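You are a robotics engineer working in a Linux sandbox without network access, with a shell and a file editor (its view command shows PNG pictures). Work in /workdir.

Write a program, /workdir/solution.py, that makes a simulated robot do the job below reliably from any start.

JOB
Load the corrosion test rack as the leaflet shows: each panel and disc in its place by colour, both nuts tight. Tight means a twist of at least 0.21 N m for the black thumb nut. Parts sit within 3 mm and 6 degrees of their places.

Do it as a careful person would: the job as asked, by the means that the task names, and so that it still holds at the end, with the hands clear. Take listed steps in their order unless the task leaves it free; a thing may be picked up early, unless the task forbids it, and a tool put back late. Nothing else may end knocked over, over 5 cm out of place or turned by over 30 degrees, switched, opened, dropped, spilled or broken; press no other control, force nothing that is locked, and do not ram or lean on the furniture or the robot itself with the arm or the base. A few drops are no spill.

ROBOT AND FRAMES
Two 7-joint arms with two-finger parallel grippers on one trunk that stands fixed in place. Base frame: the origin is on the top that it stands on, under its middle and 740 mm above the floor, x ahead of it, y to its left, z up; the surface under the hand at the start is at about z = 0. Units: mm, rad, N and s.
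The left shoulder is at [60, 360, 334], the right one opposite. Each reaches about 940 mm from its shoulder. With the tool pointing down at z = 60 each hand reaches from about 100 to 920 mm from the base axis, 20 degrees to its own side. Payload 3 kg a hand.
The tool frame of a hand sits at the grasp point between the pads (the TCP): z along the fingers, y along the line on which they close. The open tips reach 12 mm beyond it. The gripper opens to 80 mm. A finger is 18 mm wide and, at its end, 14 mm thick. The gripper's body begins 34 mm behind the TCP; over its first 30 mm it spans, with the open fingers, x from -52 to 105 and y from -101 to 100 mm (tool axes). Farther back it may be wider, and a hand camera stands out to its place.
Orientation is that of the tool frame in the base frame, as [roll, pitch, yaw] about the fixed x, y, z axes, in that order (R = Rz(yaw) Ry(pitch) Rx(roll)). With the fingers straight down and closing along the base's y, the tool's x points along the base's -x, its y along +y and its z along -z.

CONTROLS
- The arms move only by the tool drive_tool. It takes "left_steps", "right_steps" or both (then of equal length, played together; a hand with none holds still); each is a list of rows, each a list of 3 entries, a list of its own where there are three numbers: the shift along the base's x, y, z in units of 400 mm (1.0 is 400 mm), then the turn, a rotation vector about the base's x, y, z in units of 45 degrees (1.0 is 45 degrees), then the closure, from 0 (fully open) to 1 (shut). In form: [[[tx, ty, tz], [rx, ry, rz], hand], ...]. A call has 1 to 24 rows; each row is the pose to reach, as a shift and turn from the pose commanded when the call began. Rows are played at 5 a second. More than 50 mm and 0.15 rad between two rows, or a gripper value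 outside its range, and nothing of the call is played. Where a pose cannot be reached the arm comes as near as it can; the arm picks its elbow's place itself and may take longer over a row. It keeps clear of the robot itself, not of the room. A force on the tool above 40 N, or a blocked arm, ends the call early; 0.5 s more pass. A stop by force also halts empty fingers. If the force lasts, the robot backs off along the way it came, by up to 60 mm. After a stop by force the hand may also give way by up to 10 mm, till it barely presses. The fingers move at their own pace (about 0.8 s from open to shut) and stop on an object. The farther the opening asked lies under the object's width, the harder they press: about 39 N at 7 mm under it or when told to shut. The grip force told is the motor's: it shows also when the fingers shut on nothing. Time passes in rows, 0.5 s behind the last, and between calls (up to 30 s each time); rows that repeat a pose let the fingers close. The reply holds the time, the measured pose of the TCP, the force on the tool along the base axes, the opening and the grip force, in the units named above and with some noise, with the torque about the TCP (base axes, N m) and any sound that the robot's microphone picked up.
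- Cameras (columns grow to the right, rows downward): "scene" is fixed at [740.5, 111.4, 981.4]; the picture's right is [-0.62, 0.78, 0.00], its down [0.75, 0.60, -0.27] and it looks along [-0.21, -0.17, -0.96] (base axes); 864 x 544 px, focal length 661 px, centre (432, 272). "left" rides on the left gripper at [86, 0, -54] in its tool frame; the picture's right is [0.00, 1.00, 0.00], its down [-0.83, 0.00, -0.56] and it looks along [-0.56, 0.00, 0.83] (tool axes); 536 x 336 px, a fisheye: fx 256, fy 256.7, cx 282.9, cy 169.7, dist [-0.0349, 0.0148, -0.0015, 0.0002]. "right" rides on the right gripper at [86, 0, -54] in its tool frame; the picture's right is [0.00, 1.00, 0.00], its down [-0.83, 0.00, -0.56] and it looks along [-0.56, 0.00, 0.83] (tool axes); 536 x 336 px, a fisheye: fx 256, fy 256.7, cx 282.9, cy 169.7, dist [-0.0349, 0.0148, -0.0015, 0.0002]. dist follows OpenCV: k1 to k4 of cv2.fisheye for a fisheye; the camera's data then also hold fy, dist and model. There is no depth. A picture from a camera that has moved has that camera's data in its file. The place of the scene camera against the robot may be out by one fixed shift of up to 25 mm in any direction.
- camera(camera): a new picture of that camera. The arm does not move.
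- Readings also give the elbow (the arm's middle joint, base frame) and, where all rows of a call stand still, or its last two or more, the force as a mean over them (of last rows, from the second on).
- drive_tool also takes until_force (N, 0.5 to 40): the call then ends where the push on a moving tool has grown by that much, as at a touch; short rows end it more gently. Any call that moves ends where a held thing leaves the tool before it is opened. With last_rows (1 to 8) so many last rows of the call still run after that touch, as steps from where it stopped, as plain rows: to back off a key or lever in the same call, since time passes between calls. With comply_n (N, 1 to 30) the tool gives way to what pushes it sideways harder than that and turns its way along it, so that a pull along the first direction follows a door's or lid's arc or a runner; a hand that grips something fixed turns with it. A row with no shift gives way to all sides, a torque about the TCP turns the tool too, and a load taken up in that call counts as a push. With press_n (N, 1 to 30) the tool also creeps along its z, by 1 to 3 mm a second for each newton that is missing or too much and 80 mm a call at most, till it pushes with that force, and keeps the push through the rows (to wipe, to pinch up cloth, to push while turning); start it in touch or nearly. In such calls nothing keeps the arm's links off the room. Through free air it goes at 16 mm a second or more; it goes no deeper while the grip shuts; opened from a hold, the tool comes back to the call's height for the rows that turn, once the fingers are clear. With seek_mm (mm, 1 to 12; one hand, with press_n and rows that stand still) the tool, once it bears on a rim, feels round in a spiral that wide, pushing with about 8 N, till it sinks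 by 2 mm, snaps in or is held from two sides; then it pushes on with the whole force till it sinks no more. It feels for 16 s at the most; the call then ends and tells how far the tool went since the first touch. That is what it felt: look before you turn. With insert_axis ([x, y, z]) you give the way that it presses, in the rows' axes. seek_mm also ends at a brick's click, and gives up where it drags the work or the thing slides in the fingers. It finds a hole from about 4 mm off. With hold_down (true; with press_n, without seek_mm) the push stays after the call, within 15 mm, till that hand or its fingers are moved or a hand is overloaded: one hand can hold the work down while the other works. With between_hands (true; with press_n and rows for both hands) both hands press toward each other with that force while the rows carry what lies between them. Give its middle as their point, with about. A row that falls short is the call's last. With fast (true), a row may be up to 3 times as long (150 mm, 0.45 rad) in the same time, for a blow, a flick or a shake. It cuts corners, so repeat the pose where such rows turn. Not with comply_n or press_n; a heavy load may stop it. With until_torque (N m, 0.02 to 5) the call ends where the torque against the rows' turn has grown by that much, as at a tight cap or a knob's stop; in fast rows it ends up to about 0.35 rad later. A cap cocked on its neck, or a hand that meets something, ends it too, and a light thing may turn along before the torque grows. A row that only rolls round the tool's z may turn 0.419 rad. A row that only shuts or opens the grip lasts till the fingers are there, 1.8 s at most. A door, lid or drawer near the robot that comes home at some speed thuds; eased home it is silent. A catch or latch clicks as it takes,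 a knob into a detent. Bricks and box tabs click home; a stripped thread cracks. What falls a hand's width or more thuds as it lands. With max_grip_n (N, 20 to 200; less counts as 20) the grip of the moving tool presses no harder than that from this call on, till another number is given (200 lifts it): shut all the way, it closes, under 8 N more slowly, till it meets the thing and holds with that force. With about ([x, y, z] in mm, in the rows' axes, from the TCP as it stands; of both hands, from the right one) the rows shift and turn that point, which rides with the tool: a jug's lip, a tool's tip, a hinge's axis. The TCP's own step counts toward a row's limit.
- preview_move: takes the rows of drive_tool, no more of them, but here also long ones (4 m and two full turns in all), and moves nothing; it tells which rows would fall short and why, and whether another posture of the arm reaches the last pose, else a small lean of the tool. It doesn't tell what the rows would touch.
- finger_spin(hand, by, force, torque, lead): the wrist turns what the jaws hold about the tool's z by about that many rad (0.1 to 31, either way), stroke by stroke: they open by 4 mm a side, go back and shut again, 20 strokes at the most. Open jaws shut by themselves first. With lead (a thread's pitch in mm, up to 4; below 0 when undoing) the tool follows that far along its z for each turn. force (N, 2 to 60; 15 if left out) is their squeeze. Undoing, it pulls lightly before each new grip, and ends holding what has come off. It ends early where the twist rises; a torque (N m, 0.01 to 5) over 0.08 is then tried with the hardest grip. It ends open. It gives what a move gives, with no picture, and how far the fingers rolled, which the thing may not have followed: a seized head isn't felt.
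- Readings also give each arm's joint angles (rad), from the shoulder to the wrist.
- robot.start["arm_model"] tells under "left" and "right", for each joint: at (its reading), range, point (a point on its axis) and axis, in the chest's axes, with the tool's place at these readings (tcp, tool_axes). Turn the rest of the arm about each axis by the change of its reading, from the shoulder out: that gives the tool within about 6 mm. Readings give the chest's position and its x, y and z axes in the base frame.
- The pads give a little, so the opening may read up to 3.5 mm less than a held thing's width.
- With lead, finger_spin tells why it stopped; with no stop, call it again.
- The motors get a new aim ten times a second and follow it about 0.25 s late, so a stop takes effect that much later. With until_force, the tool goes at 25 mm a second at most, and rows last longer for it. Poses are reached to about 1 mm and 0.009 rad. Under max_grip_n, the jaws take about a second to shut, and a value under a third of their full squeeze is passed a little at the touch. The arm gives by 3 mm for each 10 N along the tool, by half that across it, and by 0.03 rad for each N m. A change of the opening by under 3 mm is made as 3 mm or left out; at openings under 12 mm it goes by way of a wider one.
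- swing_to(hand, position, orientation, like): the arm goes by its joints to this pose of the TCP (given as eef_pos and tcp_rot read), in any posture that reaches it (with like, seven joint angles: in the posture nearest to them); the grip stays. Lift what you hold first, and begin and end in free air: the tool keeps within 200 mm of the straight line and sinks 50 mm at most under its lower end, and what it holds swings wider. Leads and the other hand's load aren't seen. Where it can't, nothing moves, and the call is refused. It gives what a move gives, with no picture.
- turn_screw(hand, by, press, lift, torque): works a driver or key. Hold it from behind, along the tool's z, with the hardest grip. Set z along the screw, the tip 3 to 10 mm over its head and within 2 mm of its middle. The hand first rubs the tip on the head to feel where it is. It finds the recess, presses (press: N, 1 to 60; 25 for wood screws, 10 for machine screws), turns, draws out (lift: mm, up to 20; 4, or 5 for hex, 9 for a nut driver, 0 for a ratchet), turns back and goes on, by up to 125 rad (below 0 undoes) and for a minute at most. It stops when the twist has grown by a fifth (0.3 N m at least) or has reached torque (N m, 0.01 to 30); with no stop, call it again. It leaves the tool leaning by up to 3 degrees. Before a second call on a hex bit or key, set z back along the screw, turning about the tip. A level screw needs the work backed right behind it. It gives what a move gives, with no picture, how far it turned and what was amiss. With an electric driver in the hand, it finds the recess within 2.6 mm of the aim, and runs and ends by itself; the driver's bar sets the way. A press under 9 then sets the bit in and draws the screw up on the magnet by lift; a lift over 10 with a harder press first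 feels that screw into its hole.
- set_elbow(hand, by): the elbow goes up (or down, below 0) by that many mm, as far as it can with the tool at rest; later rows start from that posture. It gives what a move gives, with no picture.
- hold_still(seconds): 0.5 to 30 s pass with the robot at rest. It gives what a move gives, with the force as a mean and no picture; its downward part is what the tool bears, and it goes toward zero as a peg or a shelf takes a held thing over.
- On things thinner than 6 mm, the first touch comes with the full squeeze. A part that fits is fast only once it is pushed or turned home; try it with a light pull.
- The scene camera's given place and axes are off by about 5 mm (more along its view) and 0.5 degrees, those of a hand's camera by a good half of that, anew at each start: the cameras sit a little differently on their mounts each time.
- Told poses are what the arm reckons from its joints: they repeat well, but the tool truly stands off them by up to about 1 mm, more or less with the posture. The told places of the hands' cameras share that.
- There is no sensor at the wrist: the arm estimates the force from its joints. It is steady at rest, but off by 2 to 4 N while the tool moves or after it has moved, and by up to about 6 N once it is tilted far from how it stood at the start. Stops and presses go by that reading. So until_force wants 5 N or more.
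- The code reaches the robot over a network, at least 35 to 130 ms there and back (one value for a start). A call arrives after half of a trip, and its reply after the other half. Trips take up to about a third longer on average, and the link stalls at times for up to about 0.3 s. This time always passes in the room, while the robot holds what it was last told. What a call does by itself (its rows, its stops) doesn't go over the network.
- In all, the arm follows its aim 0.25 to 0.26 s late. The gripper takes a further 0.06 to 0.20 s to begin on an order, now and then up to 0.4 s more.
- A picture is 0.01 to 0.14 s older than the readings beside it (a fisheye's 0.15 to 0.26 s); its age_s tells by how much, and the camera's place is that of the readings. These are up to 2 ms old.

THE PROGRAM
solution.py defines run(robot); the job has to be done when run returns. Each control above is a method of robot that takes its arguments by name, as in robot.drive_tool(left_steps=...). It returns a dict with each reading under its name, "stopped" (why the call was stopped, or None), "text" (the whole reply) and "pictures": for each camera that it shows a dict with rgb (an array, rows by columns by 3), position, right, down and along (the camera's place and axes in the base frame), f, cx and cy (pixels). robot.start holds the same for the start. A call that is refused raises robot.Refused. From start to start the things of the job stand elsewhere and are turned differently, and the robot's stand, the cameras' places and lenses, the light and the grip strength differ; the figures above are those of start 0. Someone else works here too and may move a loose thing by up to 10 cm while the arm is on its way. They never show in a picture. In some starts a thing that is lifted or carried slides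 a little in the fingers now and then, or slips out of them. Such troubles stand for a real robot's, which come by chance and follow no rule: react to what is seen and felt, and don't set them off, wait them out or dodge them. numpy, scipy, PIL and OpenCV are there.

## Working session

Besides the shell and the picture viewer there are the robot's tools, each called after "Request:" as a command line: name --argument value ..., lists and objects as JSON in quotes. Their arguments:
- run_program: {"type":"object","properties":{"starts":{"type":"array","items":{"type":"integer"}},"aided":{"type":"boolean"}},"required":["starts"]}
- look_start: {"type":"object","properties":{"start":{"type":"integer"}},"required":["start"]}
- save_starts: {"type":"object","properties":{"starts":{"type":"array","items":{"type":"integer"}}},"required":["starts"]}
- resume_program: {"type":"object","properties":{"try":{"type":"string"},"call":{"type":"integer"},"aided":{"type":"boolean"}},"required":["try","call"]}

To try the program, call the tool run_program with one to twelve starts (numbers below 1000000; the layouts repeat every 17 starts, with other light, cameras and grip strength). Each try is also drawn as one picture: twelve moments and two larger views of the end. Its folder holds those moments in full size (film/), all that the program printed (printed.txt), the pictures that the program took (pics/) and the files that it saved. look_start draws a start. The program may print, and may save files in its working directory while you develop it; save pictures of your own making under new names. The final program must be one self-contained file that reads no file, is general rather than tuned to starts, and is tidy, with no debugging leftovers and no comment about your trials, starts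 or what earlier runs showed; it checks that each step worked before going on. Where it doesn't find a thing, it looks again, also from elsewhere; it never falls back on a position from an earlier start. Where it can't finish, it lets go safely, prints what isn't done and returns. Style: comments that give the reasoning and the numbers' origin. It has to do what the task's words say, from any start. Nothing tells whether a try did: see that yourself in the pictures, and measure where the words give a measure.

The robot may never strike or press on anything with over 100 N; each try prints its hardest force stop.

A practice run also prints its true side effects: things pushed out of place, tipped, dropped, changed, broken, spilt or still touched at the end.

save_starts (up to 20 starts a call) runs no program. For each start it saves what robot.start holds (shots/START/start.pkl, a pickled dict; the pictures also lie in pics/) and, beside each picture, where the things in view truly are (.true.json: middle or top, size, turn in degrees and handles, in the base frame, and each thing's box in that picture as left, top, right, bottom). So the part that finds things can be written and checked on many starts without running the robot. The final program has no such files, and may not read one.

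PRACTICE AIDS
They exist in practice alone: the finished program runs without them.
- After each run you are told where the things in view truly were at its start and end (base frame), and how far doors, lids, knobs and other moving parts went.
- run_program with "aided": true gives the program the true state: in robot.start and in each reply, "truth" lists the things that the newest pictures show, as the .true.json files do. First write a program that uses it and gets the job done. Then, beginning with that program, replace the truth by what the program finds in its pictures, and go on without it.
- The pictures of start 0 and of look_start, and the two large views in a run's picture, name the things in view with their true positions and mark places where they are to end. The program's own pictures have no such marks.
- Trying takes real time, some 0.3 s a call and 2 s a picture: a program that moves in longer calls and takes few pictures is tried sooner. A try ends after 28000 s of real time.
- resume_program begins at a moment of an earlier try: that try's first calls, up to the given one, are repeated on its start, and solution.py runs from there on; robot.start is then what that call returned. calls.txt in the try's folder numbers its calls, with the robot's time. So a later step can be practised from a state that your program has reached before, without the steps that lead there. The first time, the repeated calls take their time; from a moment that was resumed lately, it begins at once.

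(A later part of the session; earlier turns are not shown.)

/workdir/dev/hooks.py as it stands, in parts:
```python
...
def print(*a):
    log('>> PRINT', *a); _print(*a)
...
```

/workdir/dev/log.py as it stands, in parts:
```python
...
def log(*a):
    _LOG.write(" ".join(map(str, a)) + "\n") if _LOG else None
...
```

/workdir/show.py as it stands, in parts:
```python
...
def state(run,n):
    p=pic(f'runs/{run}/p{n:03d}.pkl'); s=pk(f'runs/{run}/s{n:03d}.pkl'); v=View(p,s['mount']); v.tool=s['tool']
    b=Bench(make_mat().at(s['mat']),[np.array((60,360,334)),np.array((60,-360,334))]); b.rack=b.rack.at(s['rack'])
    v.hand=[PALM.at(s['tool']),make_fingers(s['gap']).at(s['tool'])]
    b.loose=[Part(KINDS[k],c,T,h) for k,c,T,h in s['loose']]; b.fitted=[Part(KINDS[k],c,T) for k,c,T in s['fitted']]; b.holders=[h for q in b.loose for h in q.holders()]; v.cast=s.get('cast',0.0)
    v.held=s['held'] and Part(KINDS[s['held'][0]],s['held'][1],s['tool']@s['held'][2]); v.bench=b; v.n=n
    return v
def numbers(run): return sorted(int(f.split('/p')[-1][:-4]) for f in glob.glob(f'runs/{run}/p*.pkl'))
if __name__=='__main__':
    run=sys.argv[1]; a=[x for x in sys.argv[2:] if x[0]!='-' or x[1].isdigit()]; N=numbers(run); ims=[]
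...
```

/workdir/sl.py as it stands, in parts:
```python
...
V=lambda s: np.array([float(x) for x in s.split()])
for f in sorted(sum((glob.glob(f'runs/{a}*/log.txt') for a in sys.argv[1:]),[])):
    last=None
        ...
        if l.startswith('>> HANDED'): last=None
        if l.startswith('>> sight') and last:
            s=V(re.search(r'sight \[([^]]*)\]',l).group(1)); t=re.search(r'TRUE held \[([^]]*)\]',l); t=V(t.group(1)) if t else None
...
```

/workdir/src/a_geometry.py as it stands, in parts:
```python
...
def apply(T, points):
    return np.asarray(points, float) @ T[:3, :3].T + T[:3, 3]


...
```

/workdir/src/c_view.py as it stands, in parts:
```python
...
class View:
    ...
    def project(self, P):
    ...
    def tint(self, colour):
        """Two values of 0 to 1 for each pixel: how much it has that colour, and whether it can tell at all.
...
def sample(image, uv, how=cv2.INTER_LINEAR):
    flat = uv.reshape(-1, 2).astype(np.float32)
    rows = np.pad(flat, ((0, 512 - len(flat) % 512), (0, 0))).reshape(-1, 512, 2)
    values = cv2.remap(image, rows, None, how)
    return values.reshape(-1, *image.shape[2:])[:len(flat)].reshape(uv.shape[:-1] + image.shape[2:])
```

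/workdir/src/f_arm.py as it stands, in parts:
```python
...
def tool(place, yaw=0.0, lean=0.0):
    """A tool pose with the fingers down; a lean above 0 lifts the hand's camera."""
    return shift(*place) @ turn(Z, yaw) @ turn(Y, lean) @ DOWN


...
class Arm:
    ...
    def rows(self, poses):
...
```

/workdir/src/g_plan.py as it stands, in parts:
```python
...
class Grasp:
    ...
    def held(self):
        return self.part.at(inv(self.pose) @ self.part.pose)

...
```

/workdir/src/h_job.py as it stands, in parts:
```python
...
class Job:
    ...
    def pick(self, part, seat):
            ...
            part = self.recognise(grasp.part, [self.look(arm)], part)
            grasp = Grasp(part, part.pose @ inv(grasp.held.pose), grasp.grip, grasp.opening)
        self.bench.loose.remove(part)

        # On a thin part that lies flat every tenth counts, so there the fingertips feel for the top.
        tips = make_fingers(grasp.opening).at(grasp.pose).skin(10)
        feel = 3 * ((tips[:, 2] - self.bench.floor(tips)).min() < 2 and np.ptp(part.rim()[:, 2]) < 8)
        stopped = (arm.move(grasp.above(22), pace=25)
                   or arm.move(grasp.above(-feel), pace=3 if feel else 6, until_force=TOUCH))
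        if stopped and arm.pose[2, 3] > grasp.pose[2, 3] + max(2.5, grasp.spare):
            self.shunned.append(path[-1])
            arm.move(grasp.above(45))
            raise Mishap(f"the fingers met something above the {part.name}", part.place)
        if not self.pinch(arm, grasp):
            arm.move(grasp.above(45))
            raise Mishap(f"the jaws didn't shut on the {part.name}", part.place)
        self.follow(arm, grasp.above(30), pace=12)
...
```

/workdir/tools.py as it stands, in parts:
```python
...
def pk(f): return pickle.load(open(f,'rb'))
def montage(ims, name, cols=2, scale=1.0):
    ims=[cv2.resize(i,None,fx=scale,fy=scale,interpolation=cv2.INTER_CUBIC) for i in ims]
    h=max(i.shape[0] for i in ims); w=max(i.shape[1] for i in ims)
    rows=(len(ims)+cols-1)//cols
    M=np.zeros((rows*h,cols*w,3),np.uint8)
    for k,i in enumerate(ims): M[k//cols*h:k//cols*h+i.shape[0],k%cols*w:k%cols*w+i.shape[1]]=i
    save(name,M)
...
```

View /workdir/v/m.png

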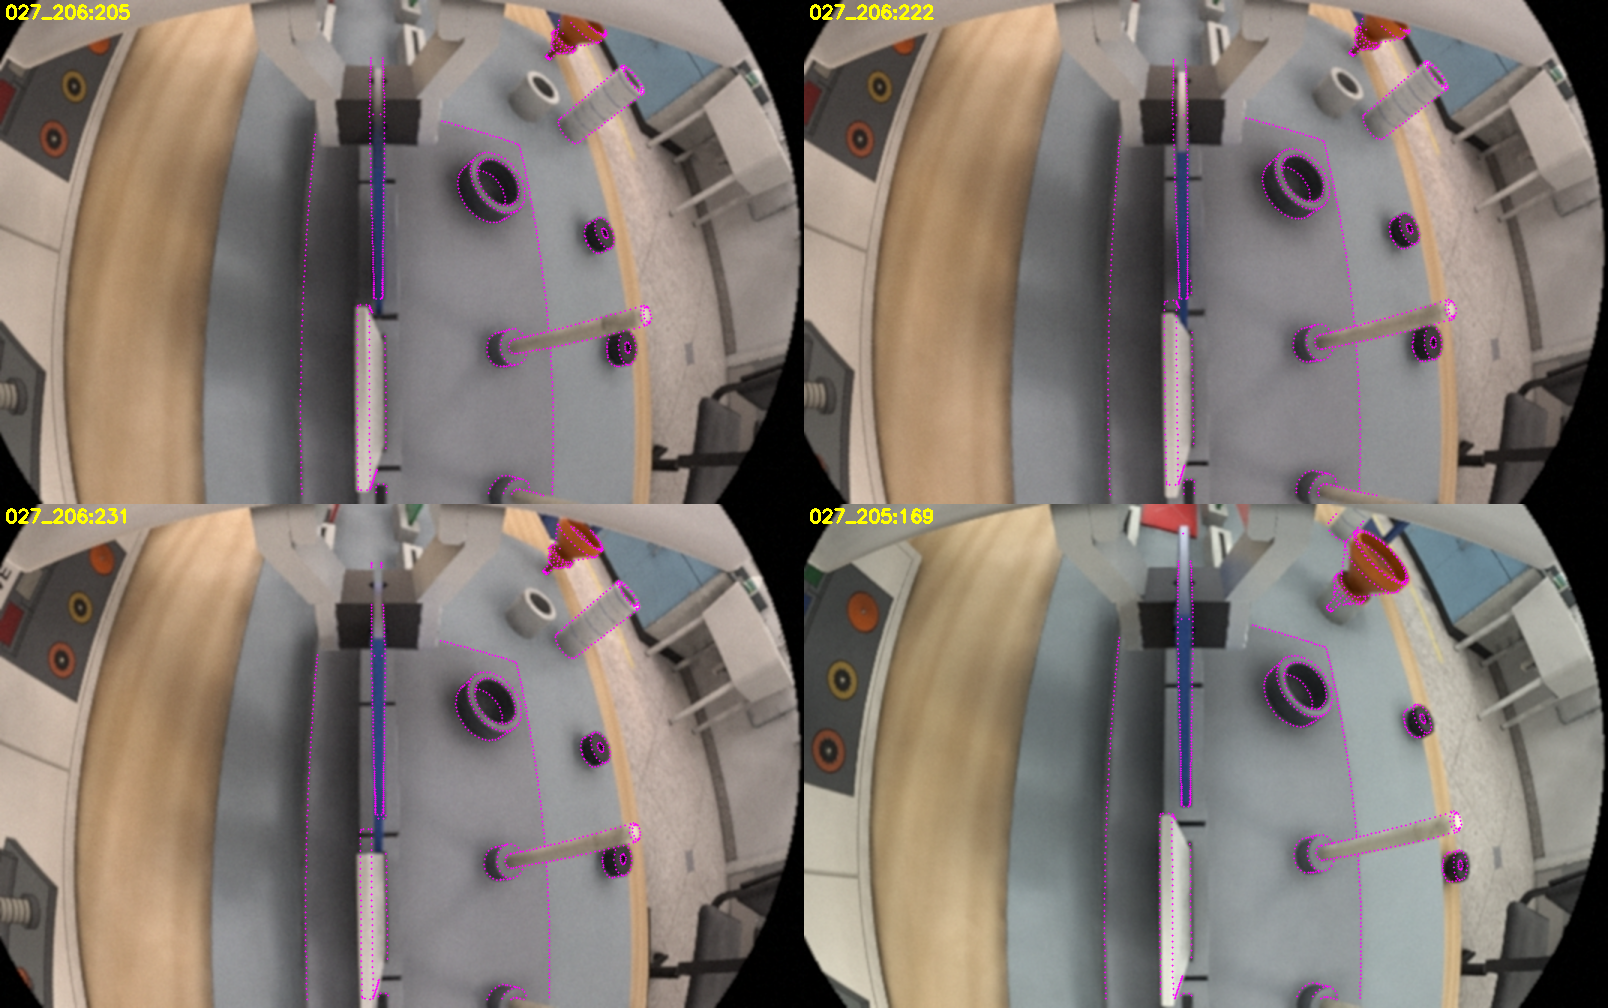

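```bash
cd /workdir && cat src/c_view.py
```

```text
# ---------------------------------------------------------------- pictures

# The angle of each colour's chroma (see View.tint), how far that strays, and the least length that counts.
# The wood lies at 51 degrees and a length of 0.33, the metals and the funnel at 0.75 and more.
HUES = {"red": (2, 20, 0.2), "copper": (38, 16, 0.52), "orange": (52, 26, 0.55), "brass": (73, 14, 0.48),
        "green": (145, 35, 0.2), "blue": (-125, 35, 0.2)}


class View:
    """One picture with its camera. The told camera place is corrected by mount, its colours by cast."""

    def __init__(self, picture, mount=None, cast=0.0):
        u, _, vt = np.linalg.svd(np.array([picture[k] for k in ("right", "down", "along")], float).T)
        self.told = shift(*picture["position"])
        self.told[:3, :3] = u @ vt
        self.pose = self.told if mount is None else self.told @ mount
        self.focal = np.array([picture["f"], picture.get("fy", picture["f"])], float)
        self.centre = np.array([picture["cx"], picture["cy"]], float)
        self.dist = picture["dist"] if picture.get("model") == "fisheye" else None
        self.cast = cast
        self.hand = []      # what shows of the hand that carries the camera
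        self.bench = None
        self.rgb = np.asarray(picture["rgb"])
        self.smooth = cv2.GaussianBlur(self.rgb.astype(np.float32), (0, 0), 0.7)
        self.cache = {}

    @property
    def eye(self):
        return self.pose[:3, 3]

    def project(self, P):
        q = (np.asarray(P, float) - self.eye) @ self.pose[:3, :3]
        if self.dist is None:
            return q[..., :2] / np.maximum(q[..., 2:], 1.0) * self.focal + self.centre
        r = np.hypot(q[..., 0], q[..., 1]) + 1e-9
        theta = np.minimum(np.arctan2(r, q[..., 2]), 1.5)
        bent = theta * np.polyval([*self.dist[::-1], 1], theta ** 2)
        return q[..., :2] * (bent / r)[..., None] * self.focal + self.centre

    def inside(self, uv, border=5):
        """Whether the pixels lie in the picture; a fisheye's goes black beyond about 1.05 rad."""
        size = np.array(self.rgb.shape[1::-1])
        ok = ((uv > border) & (uv < size - 1 - border)).all(-1)
        if self.dist is not None:
            ok &= np.linalg.norm((uv - self.centre) / self.focal, axis=-1) < 1.02
        return ok

    def pixel_size(self, point):
        return np.linalg.norm(point - self.eye) / self.focal[0]

    def sees(self, P, own=(), others=()):
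        """Which points are in the picture, hidden neither by their own thing nor by others or the hand.

        These count as 1 mm larger: beside their outlines an edge can't be told from them.
        """
        ok = self.inside(self.project(P))
        Q = P[ok][:, None]
        length = np.linalg.norm(self.eye - Q, axis=2, keepdims=True)
        back = (self.eye - Q) / length
        # Things lie within 180 mm of the point, the fingers 50 to 140 mm from the camera.
        near = np.minimum(np.r_[0.7, 1.5, np.arange(2.5, 180, 2.5)][:, None], length - 25)
        far = np.maximum(length - np.arange(50, 140, 2.5)[:, None], 0.7)
        free = (distance(own, Q + back * near, 0.5) > -0.15).all(1)
        for things, steps in ((others, near), (self.hand, far)):
            free &= (distance(things, Q + back * steps, 1.5) > np.where(steps[..., 0] < 6, -1, 1)).all(1)
        ok[ok] = free
        return ok

    def outline(self, thing, others=(), spacing=3.0):
        """Visible edge points of a thing, spacing pixels apart, and their normals in the picture."""
        P, D = thing.edges(self.eye, spacing * self.pixel_size(thing.place))
        along = self.project(P + 0.1 * D) - self.project(P)
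        # An edge that points at the eye has no direction in the picture.
        ok = np.linalg.norm(along, axis=1) > 0.025 / self.pixel_size(thing.place)
        ok[ok] = self.sees(P[ok], [thing], others)
        return P[ok], unit(along[ok])[:, ::-1] * [1, -1]

    def silhouette(self, part, others=()):
        """Visible points that show within a part's outline, such that show just beyond it, and its size in pixels."""
        rim, ray = part.rim(), unit(part.place - self.eye)
        uv = self.project(rim).astype(np.float32)
        hull = cv2.convexHull(uv, returnPoints=False)[:, 0]
        corners = rim[np.r_[hull, hull[0]]]
        way = np.r_[0, np.cumsum(np.linalg.norm(np.cross(np.diff(corners, axis=0), ray), axis=1))]
        P = np.array([np.interp(np.arange(32) * way[-1] / 32, way, c) for c in corners.T]).T
        middle = P.mean(0)
        out = unit(np.cross(np.roll(P, 1, 0) - np.roll(P, -1, 0), ray))
        out *= np.sign((out * (P - middle)).sum()) * 2.5 * max(1.0, self.pixel_size(middle))
        P = np.vstack([middle + 0.55 * (P - middle), middle + 0.85 * (P - middle), P + out])
        seen = self.sees(P, others=others) if others else np.ones(96, bool)
        return P[:64][seen[:64]], P[64:][seen[64:]], np.sqrt(cv2.contourArea(uv[hull]))

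    def hull(self, P):
        """1 within the convex hull of the points, whose sides are curved in a fisheye's picture."""
        mask = np.zeros(self.rgb.shape[:2], np.uint8)
        rays = (unit(P - self.eye) @ self.pose[:3, :3]).astype(np.float32)
        P, rays = P[rays[:, 2] > 0.2], rays[rays[:, 2] > 0.2]
        if len(P) > 2:
            corners = P[cv2.convexHull(rays[:, :2] / rays[:, 2:], returnPoints=False)[:, 0]]
            sides = np.linspace(corners, np.roll(corners, -1, 0), 30, axis=1).reshape(-1, 3)
            cv2.fillPoly(mask, [self.project(sides).astype(np.int32)], 1)
        return mask

    def masks(self):
        """1 where the picture shows the scene and not the hand; 1 where it shows the table and not the room."""
        if "masks" not in self.cache:
            def without(mask, things):
                for thing in things:
                    for solid in thing.solids:
                        mask = mask > self.hull(apply(thing.pose @ solid.at, solid.skin(12)))
                return cv2.erode(mask.astype(np.uint8), np.ones((5, 5)))

            scene = without(self.inside(np.dstack(np.meshgrid(*map(np.arange, self.rgb.shape[1::-1])))), self.hand)
            table = without(self.hull(self.bench.table_top(20).reshape(-1, 3)), self.bench.walls)
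            self.cache["masks"] = scene, scene & table
        return self.cache["masks"]

    def chroma(self):
        """For each pixel the log ratios of red to green and of green to blue, which shade leaves as they are."""
        logs = np.log(self.smooth + 8)
        return logs[..., :2] - logs[..., 1:]

    def tint(self, colour):
        """Two values of 0 to 1 for each pixel: how much it has that colour, and whether it can tell at all.

        Chroma counts from the mat's, which takes out the camera's cast. Its mean, the warmth, is
        0.22 for the wood, 0.1 for the spacers and 0.05 for what else is white, grey or black.
        """
        if colour not in self.cache:
            def above(value, limit, blur):
                return np.clip((value - limit) / blur + 0.5, 0, 1)

            rg, gb = np.moveaxis(self.chroma() - self.cast, -1, 0)
            scene, table = self.masks()
            if colour in HUES:
                hue, spread, least = HUES[colour]
                off = np.abs((np.degrees(np.arctan2(gb, rg)) - hue + 180) % 360 - 180)
                tint = above(spread, off, 8) * above(np.hypot(rg, gb), least, 0.1)
            else:
                green = np.ascontiguousarray(self.rgb[..., 1])
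                light = np.log((self.smooth[..., 1] + 8) / (cv2.medianBlur(green, 121) + 8.0))
                warmth = cv2.GaussianBlur((rg + gb) / 2, (0, 0), 0.8)
                plain = above(0.16, np.abs(warmth), 0.04) * above(0.14, np.abs(rg - gb), 0.06)
                pale, dark = above(warmth, 0.028, 0.02) * above(light, -0.5, 0.2), above(-0.38, light, 0.15)
                # Where the mat borders on something warm, blurred pixels pass through white.
                near = np.ones((7, 7))
                pale *= np.maximum(above(cv2.erode(warmth, near), 0.028, 0.02), above(0.17, cv2.dilate(warmth, near), 0.03))
                # Where they mirror a lamp, black plastic turns grey and steel even pale.
                sheen = pale * table * (above(-0.2, light, 0.1) if colour == "black" else 1)
                tint = plain * (pale if colour == "white" else np.maximum(dark, sheen))
            # The floor, the leaflet and the robot are white, too.
            telling = table if colour == "white" else scene
            self.cache[colour] = np.dstack([tint * telling, telling]).astype(np.float32)
        return self.cache[colour]

    def tensor(self, blur):
        """Colour gradients as a structure tensor (xx, xy, yy), relative to the local brightness."""
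        if blur not in self.cache:
            image = cv2.GaussianBlur(np.sqrt(self.rgb.astype(np.float32) + 8) * 24, (0, 0), blur)
            gx, gy = (cv2.Sobel(image, -1, *d, ksize=3, scale=blur / 8) for d in ((1, 0), (0, 1)))
            self.cache[blur] = np.dstack([(gx * gx).sum(2), (gx * gy).sum(2), (gy * gy).sum(2)])
        return self.cache[blur]

    def support(self, P, normals, blur=1.0):
        """0 to 1 for each point: how clearly the picture has an edge of that direction there."""
        xx, xy, yy = np.moveaxis(sample(self.tensor(blur), self.project(P)), -1, 0)
        nx, ny = normals[..., 0], normals[..., 1]
        across = np.maximum(xx * nx * nx + 2 * xy * nx * ny + yy * ny * ny, 0)
        clear = np.maximum(np.sqrt(across) - np.sqrt(np.maximum(xx + yy - across, 0)), 0)
        return clear / (clear + 5.0)

    def offsets(self, P, normals, reach):
        """How far along each normal the picture's edge lies, in pixels, and how strong it is."""
        s = np.arange(-reach - 1.0, reach + 1.01, 0.25)
        line = self.project(P)[:, None] + s[:, None] * normals[:, None]
        beside = (normals[:, ::-1] * [1, -1])[:, None]
        profile = sum(sample(self.smooth, line + k * beside, cv2.INTER_CUBIC) for k in (-1, 0, 1)) / 3
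        slope, s = np.linalg.norm(profile[:, 4:] - profile[:, :-4], axis=2), s[2:-2]
        a, b, c = slope[:, :-2], slope[:, 1:-1], slope[:, 2:]
        # Of several peaks the strong and near one is meant.
        merit = np.where((b >= a) & (b > c), b, 0) * np.exp(-0.5 * (s[1:-1] / reach) ** 2)
        pick = np.arange(len(P)), merit.argmax(1)
        a, b, c = a[pick], b[pick], c[pick]
        fine = np.clip(0.125 * (a - c) / np.minimum(a - 2 * b + c, -1e-6), -0.25, 0.25)
        return s[1:-1][pick[1]] + fine, np.where(merit[pick] > 0, b, 0)

    def evidence(self, P, normals, origin, reach):
        """Normal equations (H, g) for the twist about origin that puts the points on their edges."""
        if len(P) < 6:
            return np.zeros((6, 6)), np.zeros(6)
        miss, strength = self.offsets(P, normals, reach)
        uv = self.project(P)
        pull = np.stack([((self.project(P + 0.05 * e) - uv) * normals).sum(1) / 0.05 for e in (X, Y, Z)], 1)
        J = np.hstack([pull, np.cross(P - origin, pull)])
        # Camera grain makes slopes of about 4 grey levels. Neighbours share their errors,
        # so a point counts as good to 1 px only; those far off the rest count less (Cauchy).
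        weight = strength ** 2 / (strength ** 2 + 12.0 ** 2) / (1 + (miss / (0.35 * reach)) ** 2)
        return (J.T * weight) @ J, J.T @ (weight * miss)


def sample(image, uv, how=cv2.INTER_LINEAR):
    flat = uv.reshape(-1, 2).astype(np.float32)
    rows = np.pad(flat, ((0, 512 - len(flat) % 512), (0, 0))).reshape(-1, 512, 2)
    values = cv2.remap(image, rows, None, how)
    return values.reshape(-1, *image.shape[2:])[:len(flat)].reshape(uv.shape[:-1] + image.shape[2:])
```

```bash
cd /workdir && cat > t20.py <<'E'
# where does the held panel's near edge end?
from show import *
import re
def sights(kindname,prefixes):
    for f in sorted(sum((glob.glob(f'runs/{a}*/log.txt') for a in prefixes),[])):
        n=0
        for l in open(f):
            if l[0]=='#' and 'camera' in l: n=int(l[1:].split()[0])
            if l.startswith('>> sight'):
                run=f.split('/')[1]; s=pk(f'runs/{run}/s{n:03d}.pkl')
                if s['held'][0]==kindname: yield run,n,l
def profile(v,zs):
    h=v.held; T=h.pose; side=np.sign((v.eye-h.place)@T[:3,1]); down=np.sign(T[:3,2]@v.tool[:3,2])
    P=np.array([apply(T,np.c_[0*zs+x,0*zs+side*24,down*(40+zs)]) for x in (-0.7,0,0.7)])
    return sample(v.tint(h.colour),v.project(P))[...,0].max(0), sample(v.smooth,v.project(P[1]))
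if __name__=='__main__':
    zs=np.arange(-30,40,0.5); rows=[]; rgb=[]; out=[]
    for run,n,l in sights('panel',['023','026','027']):
        v=state(run,n); p,c=profile(v,zs); rows.append(np.repeat(np.dstack([p[None]*255]*3),4,0)); rgb.append(np.repeat(c[None],4,0))
        k=np.cumsum(p-0.5).argmax(); 
        if abs(zs[k])>3: out.append(f'{run[2:3]}_{run[9:]}:{n}{v.held.colour[0]} {zs[k]}')
    print(len(rows),' | '.join(out))
    a,b=np.vstack(rows),np.vstack(rgb); a[:,60]=(255,0,0)
    im=np.hstack([a,b]).astype(np.uint8); h=len(im)//8*4+4; im=np.vstack([im,np.zeros((2*h-len(im),280,3),np.uint8)]); montage([im[:h],im[h:]],'m.png',2,2.2)
E
python3 t20.py
```

```text
84 3_88:92r 3.5 | 3_98:195g -4.0 | 6_106:206g 4.0 | 6_108:91r 3.5 | 6_112:128w -4.0 | 6_112:164b -3.5 | 6_112:200g -4.0 | 7_206:205b 14.0 | 7_206:222b 26.0 | 7_206:231b 39.5 | 7_206:240b 39.5 | 7_208:173w 3.5 | 7_208:245g 5.0
```

View /workdir/v/m.png

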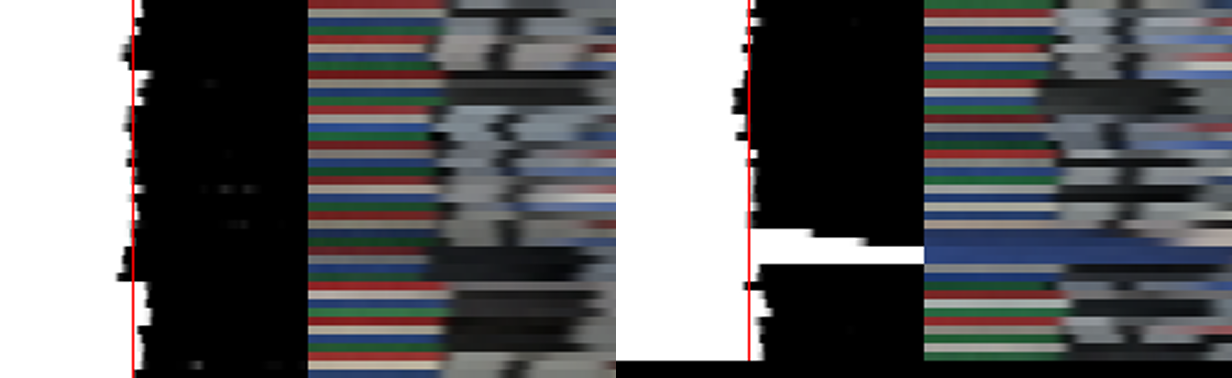

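```bash
cd /workdir && F(){ sed 's/ q\[[^]]*\]//; s/ T-*[0-9.]* / /; s/drive //; s/until_force=/uf/; s/stopped in //' | cut -c1-190; }; f=runs/027_start204/log.txt; n=$(grep -n "DROPPED orange" $f | head -1 | cut -d: -f1); sed -n "$n,\$p" $f | grep ">> \(inspect\|recog\|DROP\|NO PL\)\|until_force=9" | F | head -24; echo; f=runs/027_start210/log.txt; n=$(grep -n "DROPPED red" $f | head -1 | cut -d: -f1); sed -n "$n,\$p" $f | grep ">> \|camera" | F | head -26
```

```text
>> DROPPED orange funnel [510.2 108.5 212.3]
>> inspect orange funnel [538.6 190.4 26.0] z[-0.18 0.93 0.31] h101.3 -> orange funnel [538.6 190.1 27.0] z[-0.18 0.93 0.31] h101.3
>> recognise orange funnel [538.6 190.1 27.0] z[-0.18 0.93 0.31] h-78.7 -> [538.0 189.2 27.0] z[-0.16 0.93 0.32] h-78.7 0.61
#493 t936 l n5 uf9 p[533.6, 220.5, 55.7] F[2.7, 0.5, -0.7] gap71.0/0 row 3: TOUCH 
>> inspect orange funnel [538.7 190.1 26.0] z[-0.19 0.93 0.32] h101.3 -> orange funnel [538.5 190.0 26.9] z[-0.19 0.93 0.31] h101.3
>> recognise orange funnel [538.5 190.0 26.9] z[-0.19 0.93 0.31] h101.3 -> [538.6 190.6 26.3] z[-0.19 0.93 0.31] h101.3 0.61
#511 t976 l n5 uf9 p[532.9, 221.8, 55.1] F[1.2, 0.9, -1.4] gap71.0/0 row 3: TOUCH 
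>> inspect orange funnel [538.6 190.1 25.8] z[-0.19 0.93 0.32] h101.3 -> orange funnel [538.4 190.1 26.9] z[-0.19 0.93 0.31] h101.3
>> recognise orange funnel [538.4 190.1 26.9] z[-0.19 0.93 0.31] h-78.7 -> [538.5 189.2 26.3] z[-0.18 0.93 0.32] h-78.7 0.65
#530 t1022 l n5 uf9 p[533.1, 219.4, 52.9] F[0.0, -0.4, 0.2] gap70.8/0 row 4: TOUCH 
>> inspect orange funnel [538.6 190.3 26.1] z[-0.19 0.93 0.31] h101.3 -> orange funnel [538.3 190.1 26.8] z[-0.19 0.93 0.31] h101.3
>> recognise orange funnel [538.3 190.1 26.8] z[-0.19 0.93 0.31] h101.3 -> [537.6 192.9 24.7] z[-0.18 0.93 0.33] h101.3 0.48
#550 t1070 r n5 uf9 p[532.7, 223.5, 52.2] F[-0.5, 0.1, 0.8] gap70.8/0 row 4: TOUCH 
>> inspect orange funnel [538.1 190.3 26.0] z[-0.18 0.93 0.32] h101.3 -> orange funnel [538.0 193.3 24.8] z[-0.19 0.92 0.35] h101.3
>> recognise orange funnel [538.0 193.3 24.8] z[-0.19 0.92 0.35] h101.3 -> [536.5 196.8 23.4] z[-0.17 0.92 0.35] h101.3 0.51
#912 t1206 r n5 uf9 p[531.3, 227.3, 46.7] F[-0.9, 1.6, 1.4] gap71.0/1 row 4: TOUCH 
>> inspect orange funnel [538.6 189.9 25.9] z[-0.19 0.93 0.31] h101.3 -> orange funnel [538.4 189.8 26.4] z[-0.19 0.93 0.31] h101.3
>> NO PLAN 5s orange funnel [538.4 189.8 26.4] z[-0.19 0.93 0.31] h101.3
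>> recognise orange funnel [538.4 189.8 26.4] z[-0.19 0.93 0.31] h-78.7 -> [539.4 189.6 26.7] z[-0.21 0.92 0.32] h-78.6 0.58
#932 t1257 l n5 uf9 p[532.7, 220.2, 53.4] F[1.8, 1.0, 0.2] gap71.0/0 row 3: TOUCH 
>> inspect orange funnel [538.8 190.0 25.9] z[-0.19 0.93 0.31] h101.3 -> orange funnel [538.6 189.8 26.7] z[-0.18 0.93 0.31] h101.3
>> recognise orange funnel [538.6 189.8 26.7] z[-0.18 0.93 0.31] h101.3 -> [538.6 190.4 26.2] z[-0.19 0.93 0.31] h101.3 0.62
#950 t1296 l n5 uf9 p[532.1, 221.5, 55.0] F[2.7, 1.5, -0.2] gap71.0/0 row 2: TOUCH 
>> inspect orange funnel [538.7 190.1 26.3] z[-0.19 0.93 0.32] h101.3 -> orange funnel [538.5 189.9 26.9] z[-0.19 0.93 0.31] h101.3

>> DROPPED red panel [384.7 167.9 204.6]
>> PRINT Trying again: the red panel slipped out of the fingers.
#93 camera left
#98 camera left
>> lean 5s red panel [385.8 210.1 54.4] z[0.04 0.38 0.92] h180.0 0.76
>> lean 4s red panel [411.6 225.1 34.1] z[0.10 0.42 0.90] h67.1 0.32
>> find red panel 14s 0.25 [384, 215, 48] t0H
#102 camera left
#105 camera left
>> lean 4s red panel [385.8 210.0 54.4] z[0.03 0.38 0.92] h179.5 0.74
>> lean 4s red panel [398.0 208.4 51.7] z[-0.23 -0.74 0.63] h-18.9 0.29
>> find red panel 10s 0.29 [398, 208, 52] t51
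>> inspect red panel [383.9 215.4 47.9] z[-0.00 0.00 1.00] h170.4 H -> None
#109 camera right
#112 camera right
#115 camera right
#119 camera left
#122 camera left
#125 camera left
>> find red panel 1s 0.68 [386, 196, 48] t1H
#129 camera left
#132 camera left
#135 camera left
#138 camera left
>> lean 7s red panel [385.7 210.1 54.7] z[0.04 0.38 0.92] h180.0 0.75
>> lean 7s red panel [384.3 209.7 54.9] z[0.04 0.38 0.92] h176.3 0.67
```

```bash
cd /workdir && wc -l src/*.py dev/*.py && cat build.sh
```

```text
   220 src/a_geometry.py
   221 src/b_kit.py
   207 src/c_view.py
   106 src/d_fit.py
   267 src/e_find.py
   191 src/f_arm.py
   167 src/g_plan.py
   704 src/h_job.py
    47 dev/drops.py
    57 dev/hooks.py
    36 dev/log.py
    35 dev/resume.py
  2258 total
#!/bin/bash
# usage: build.sh [extra files]
cd /workdir; cat src/*.py "$@" > solution.py; python3 -m py_compile solution.py
```

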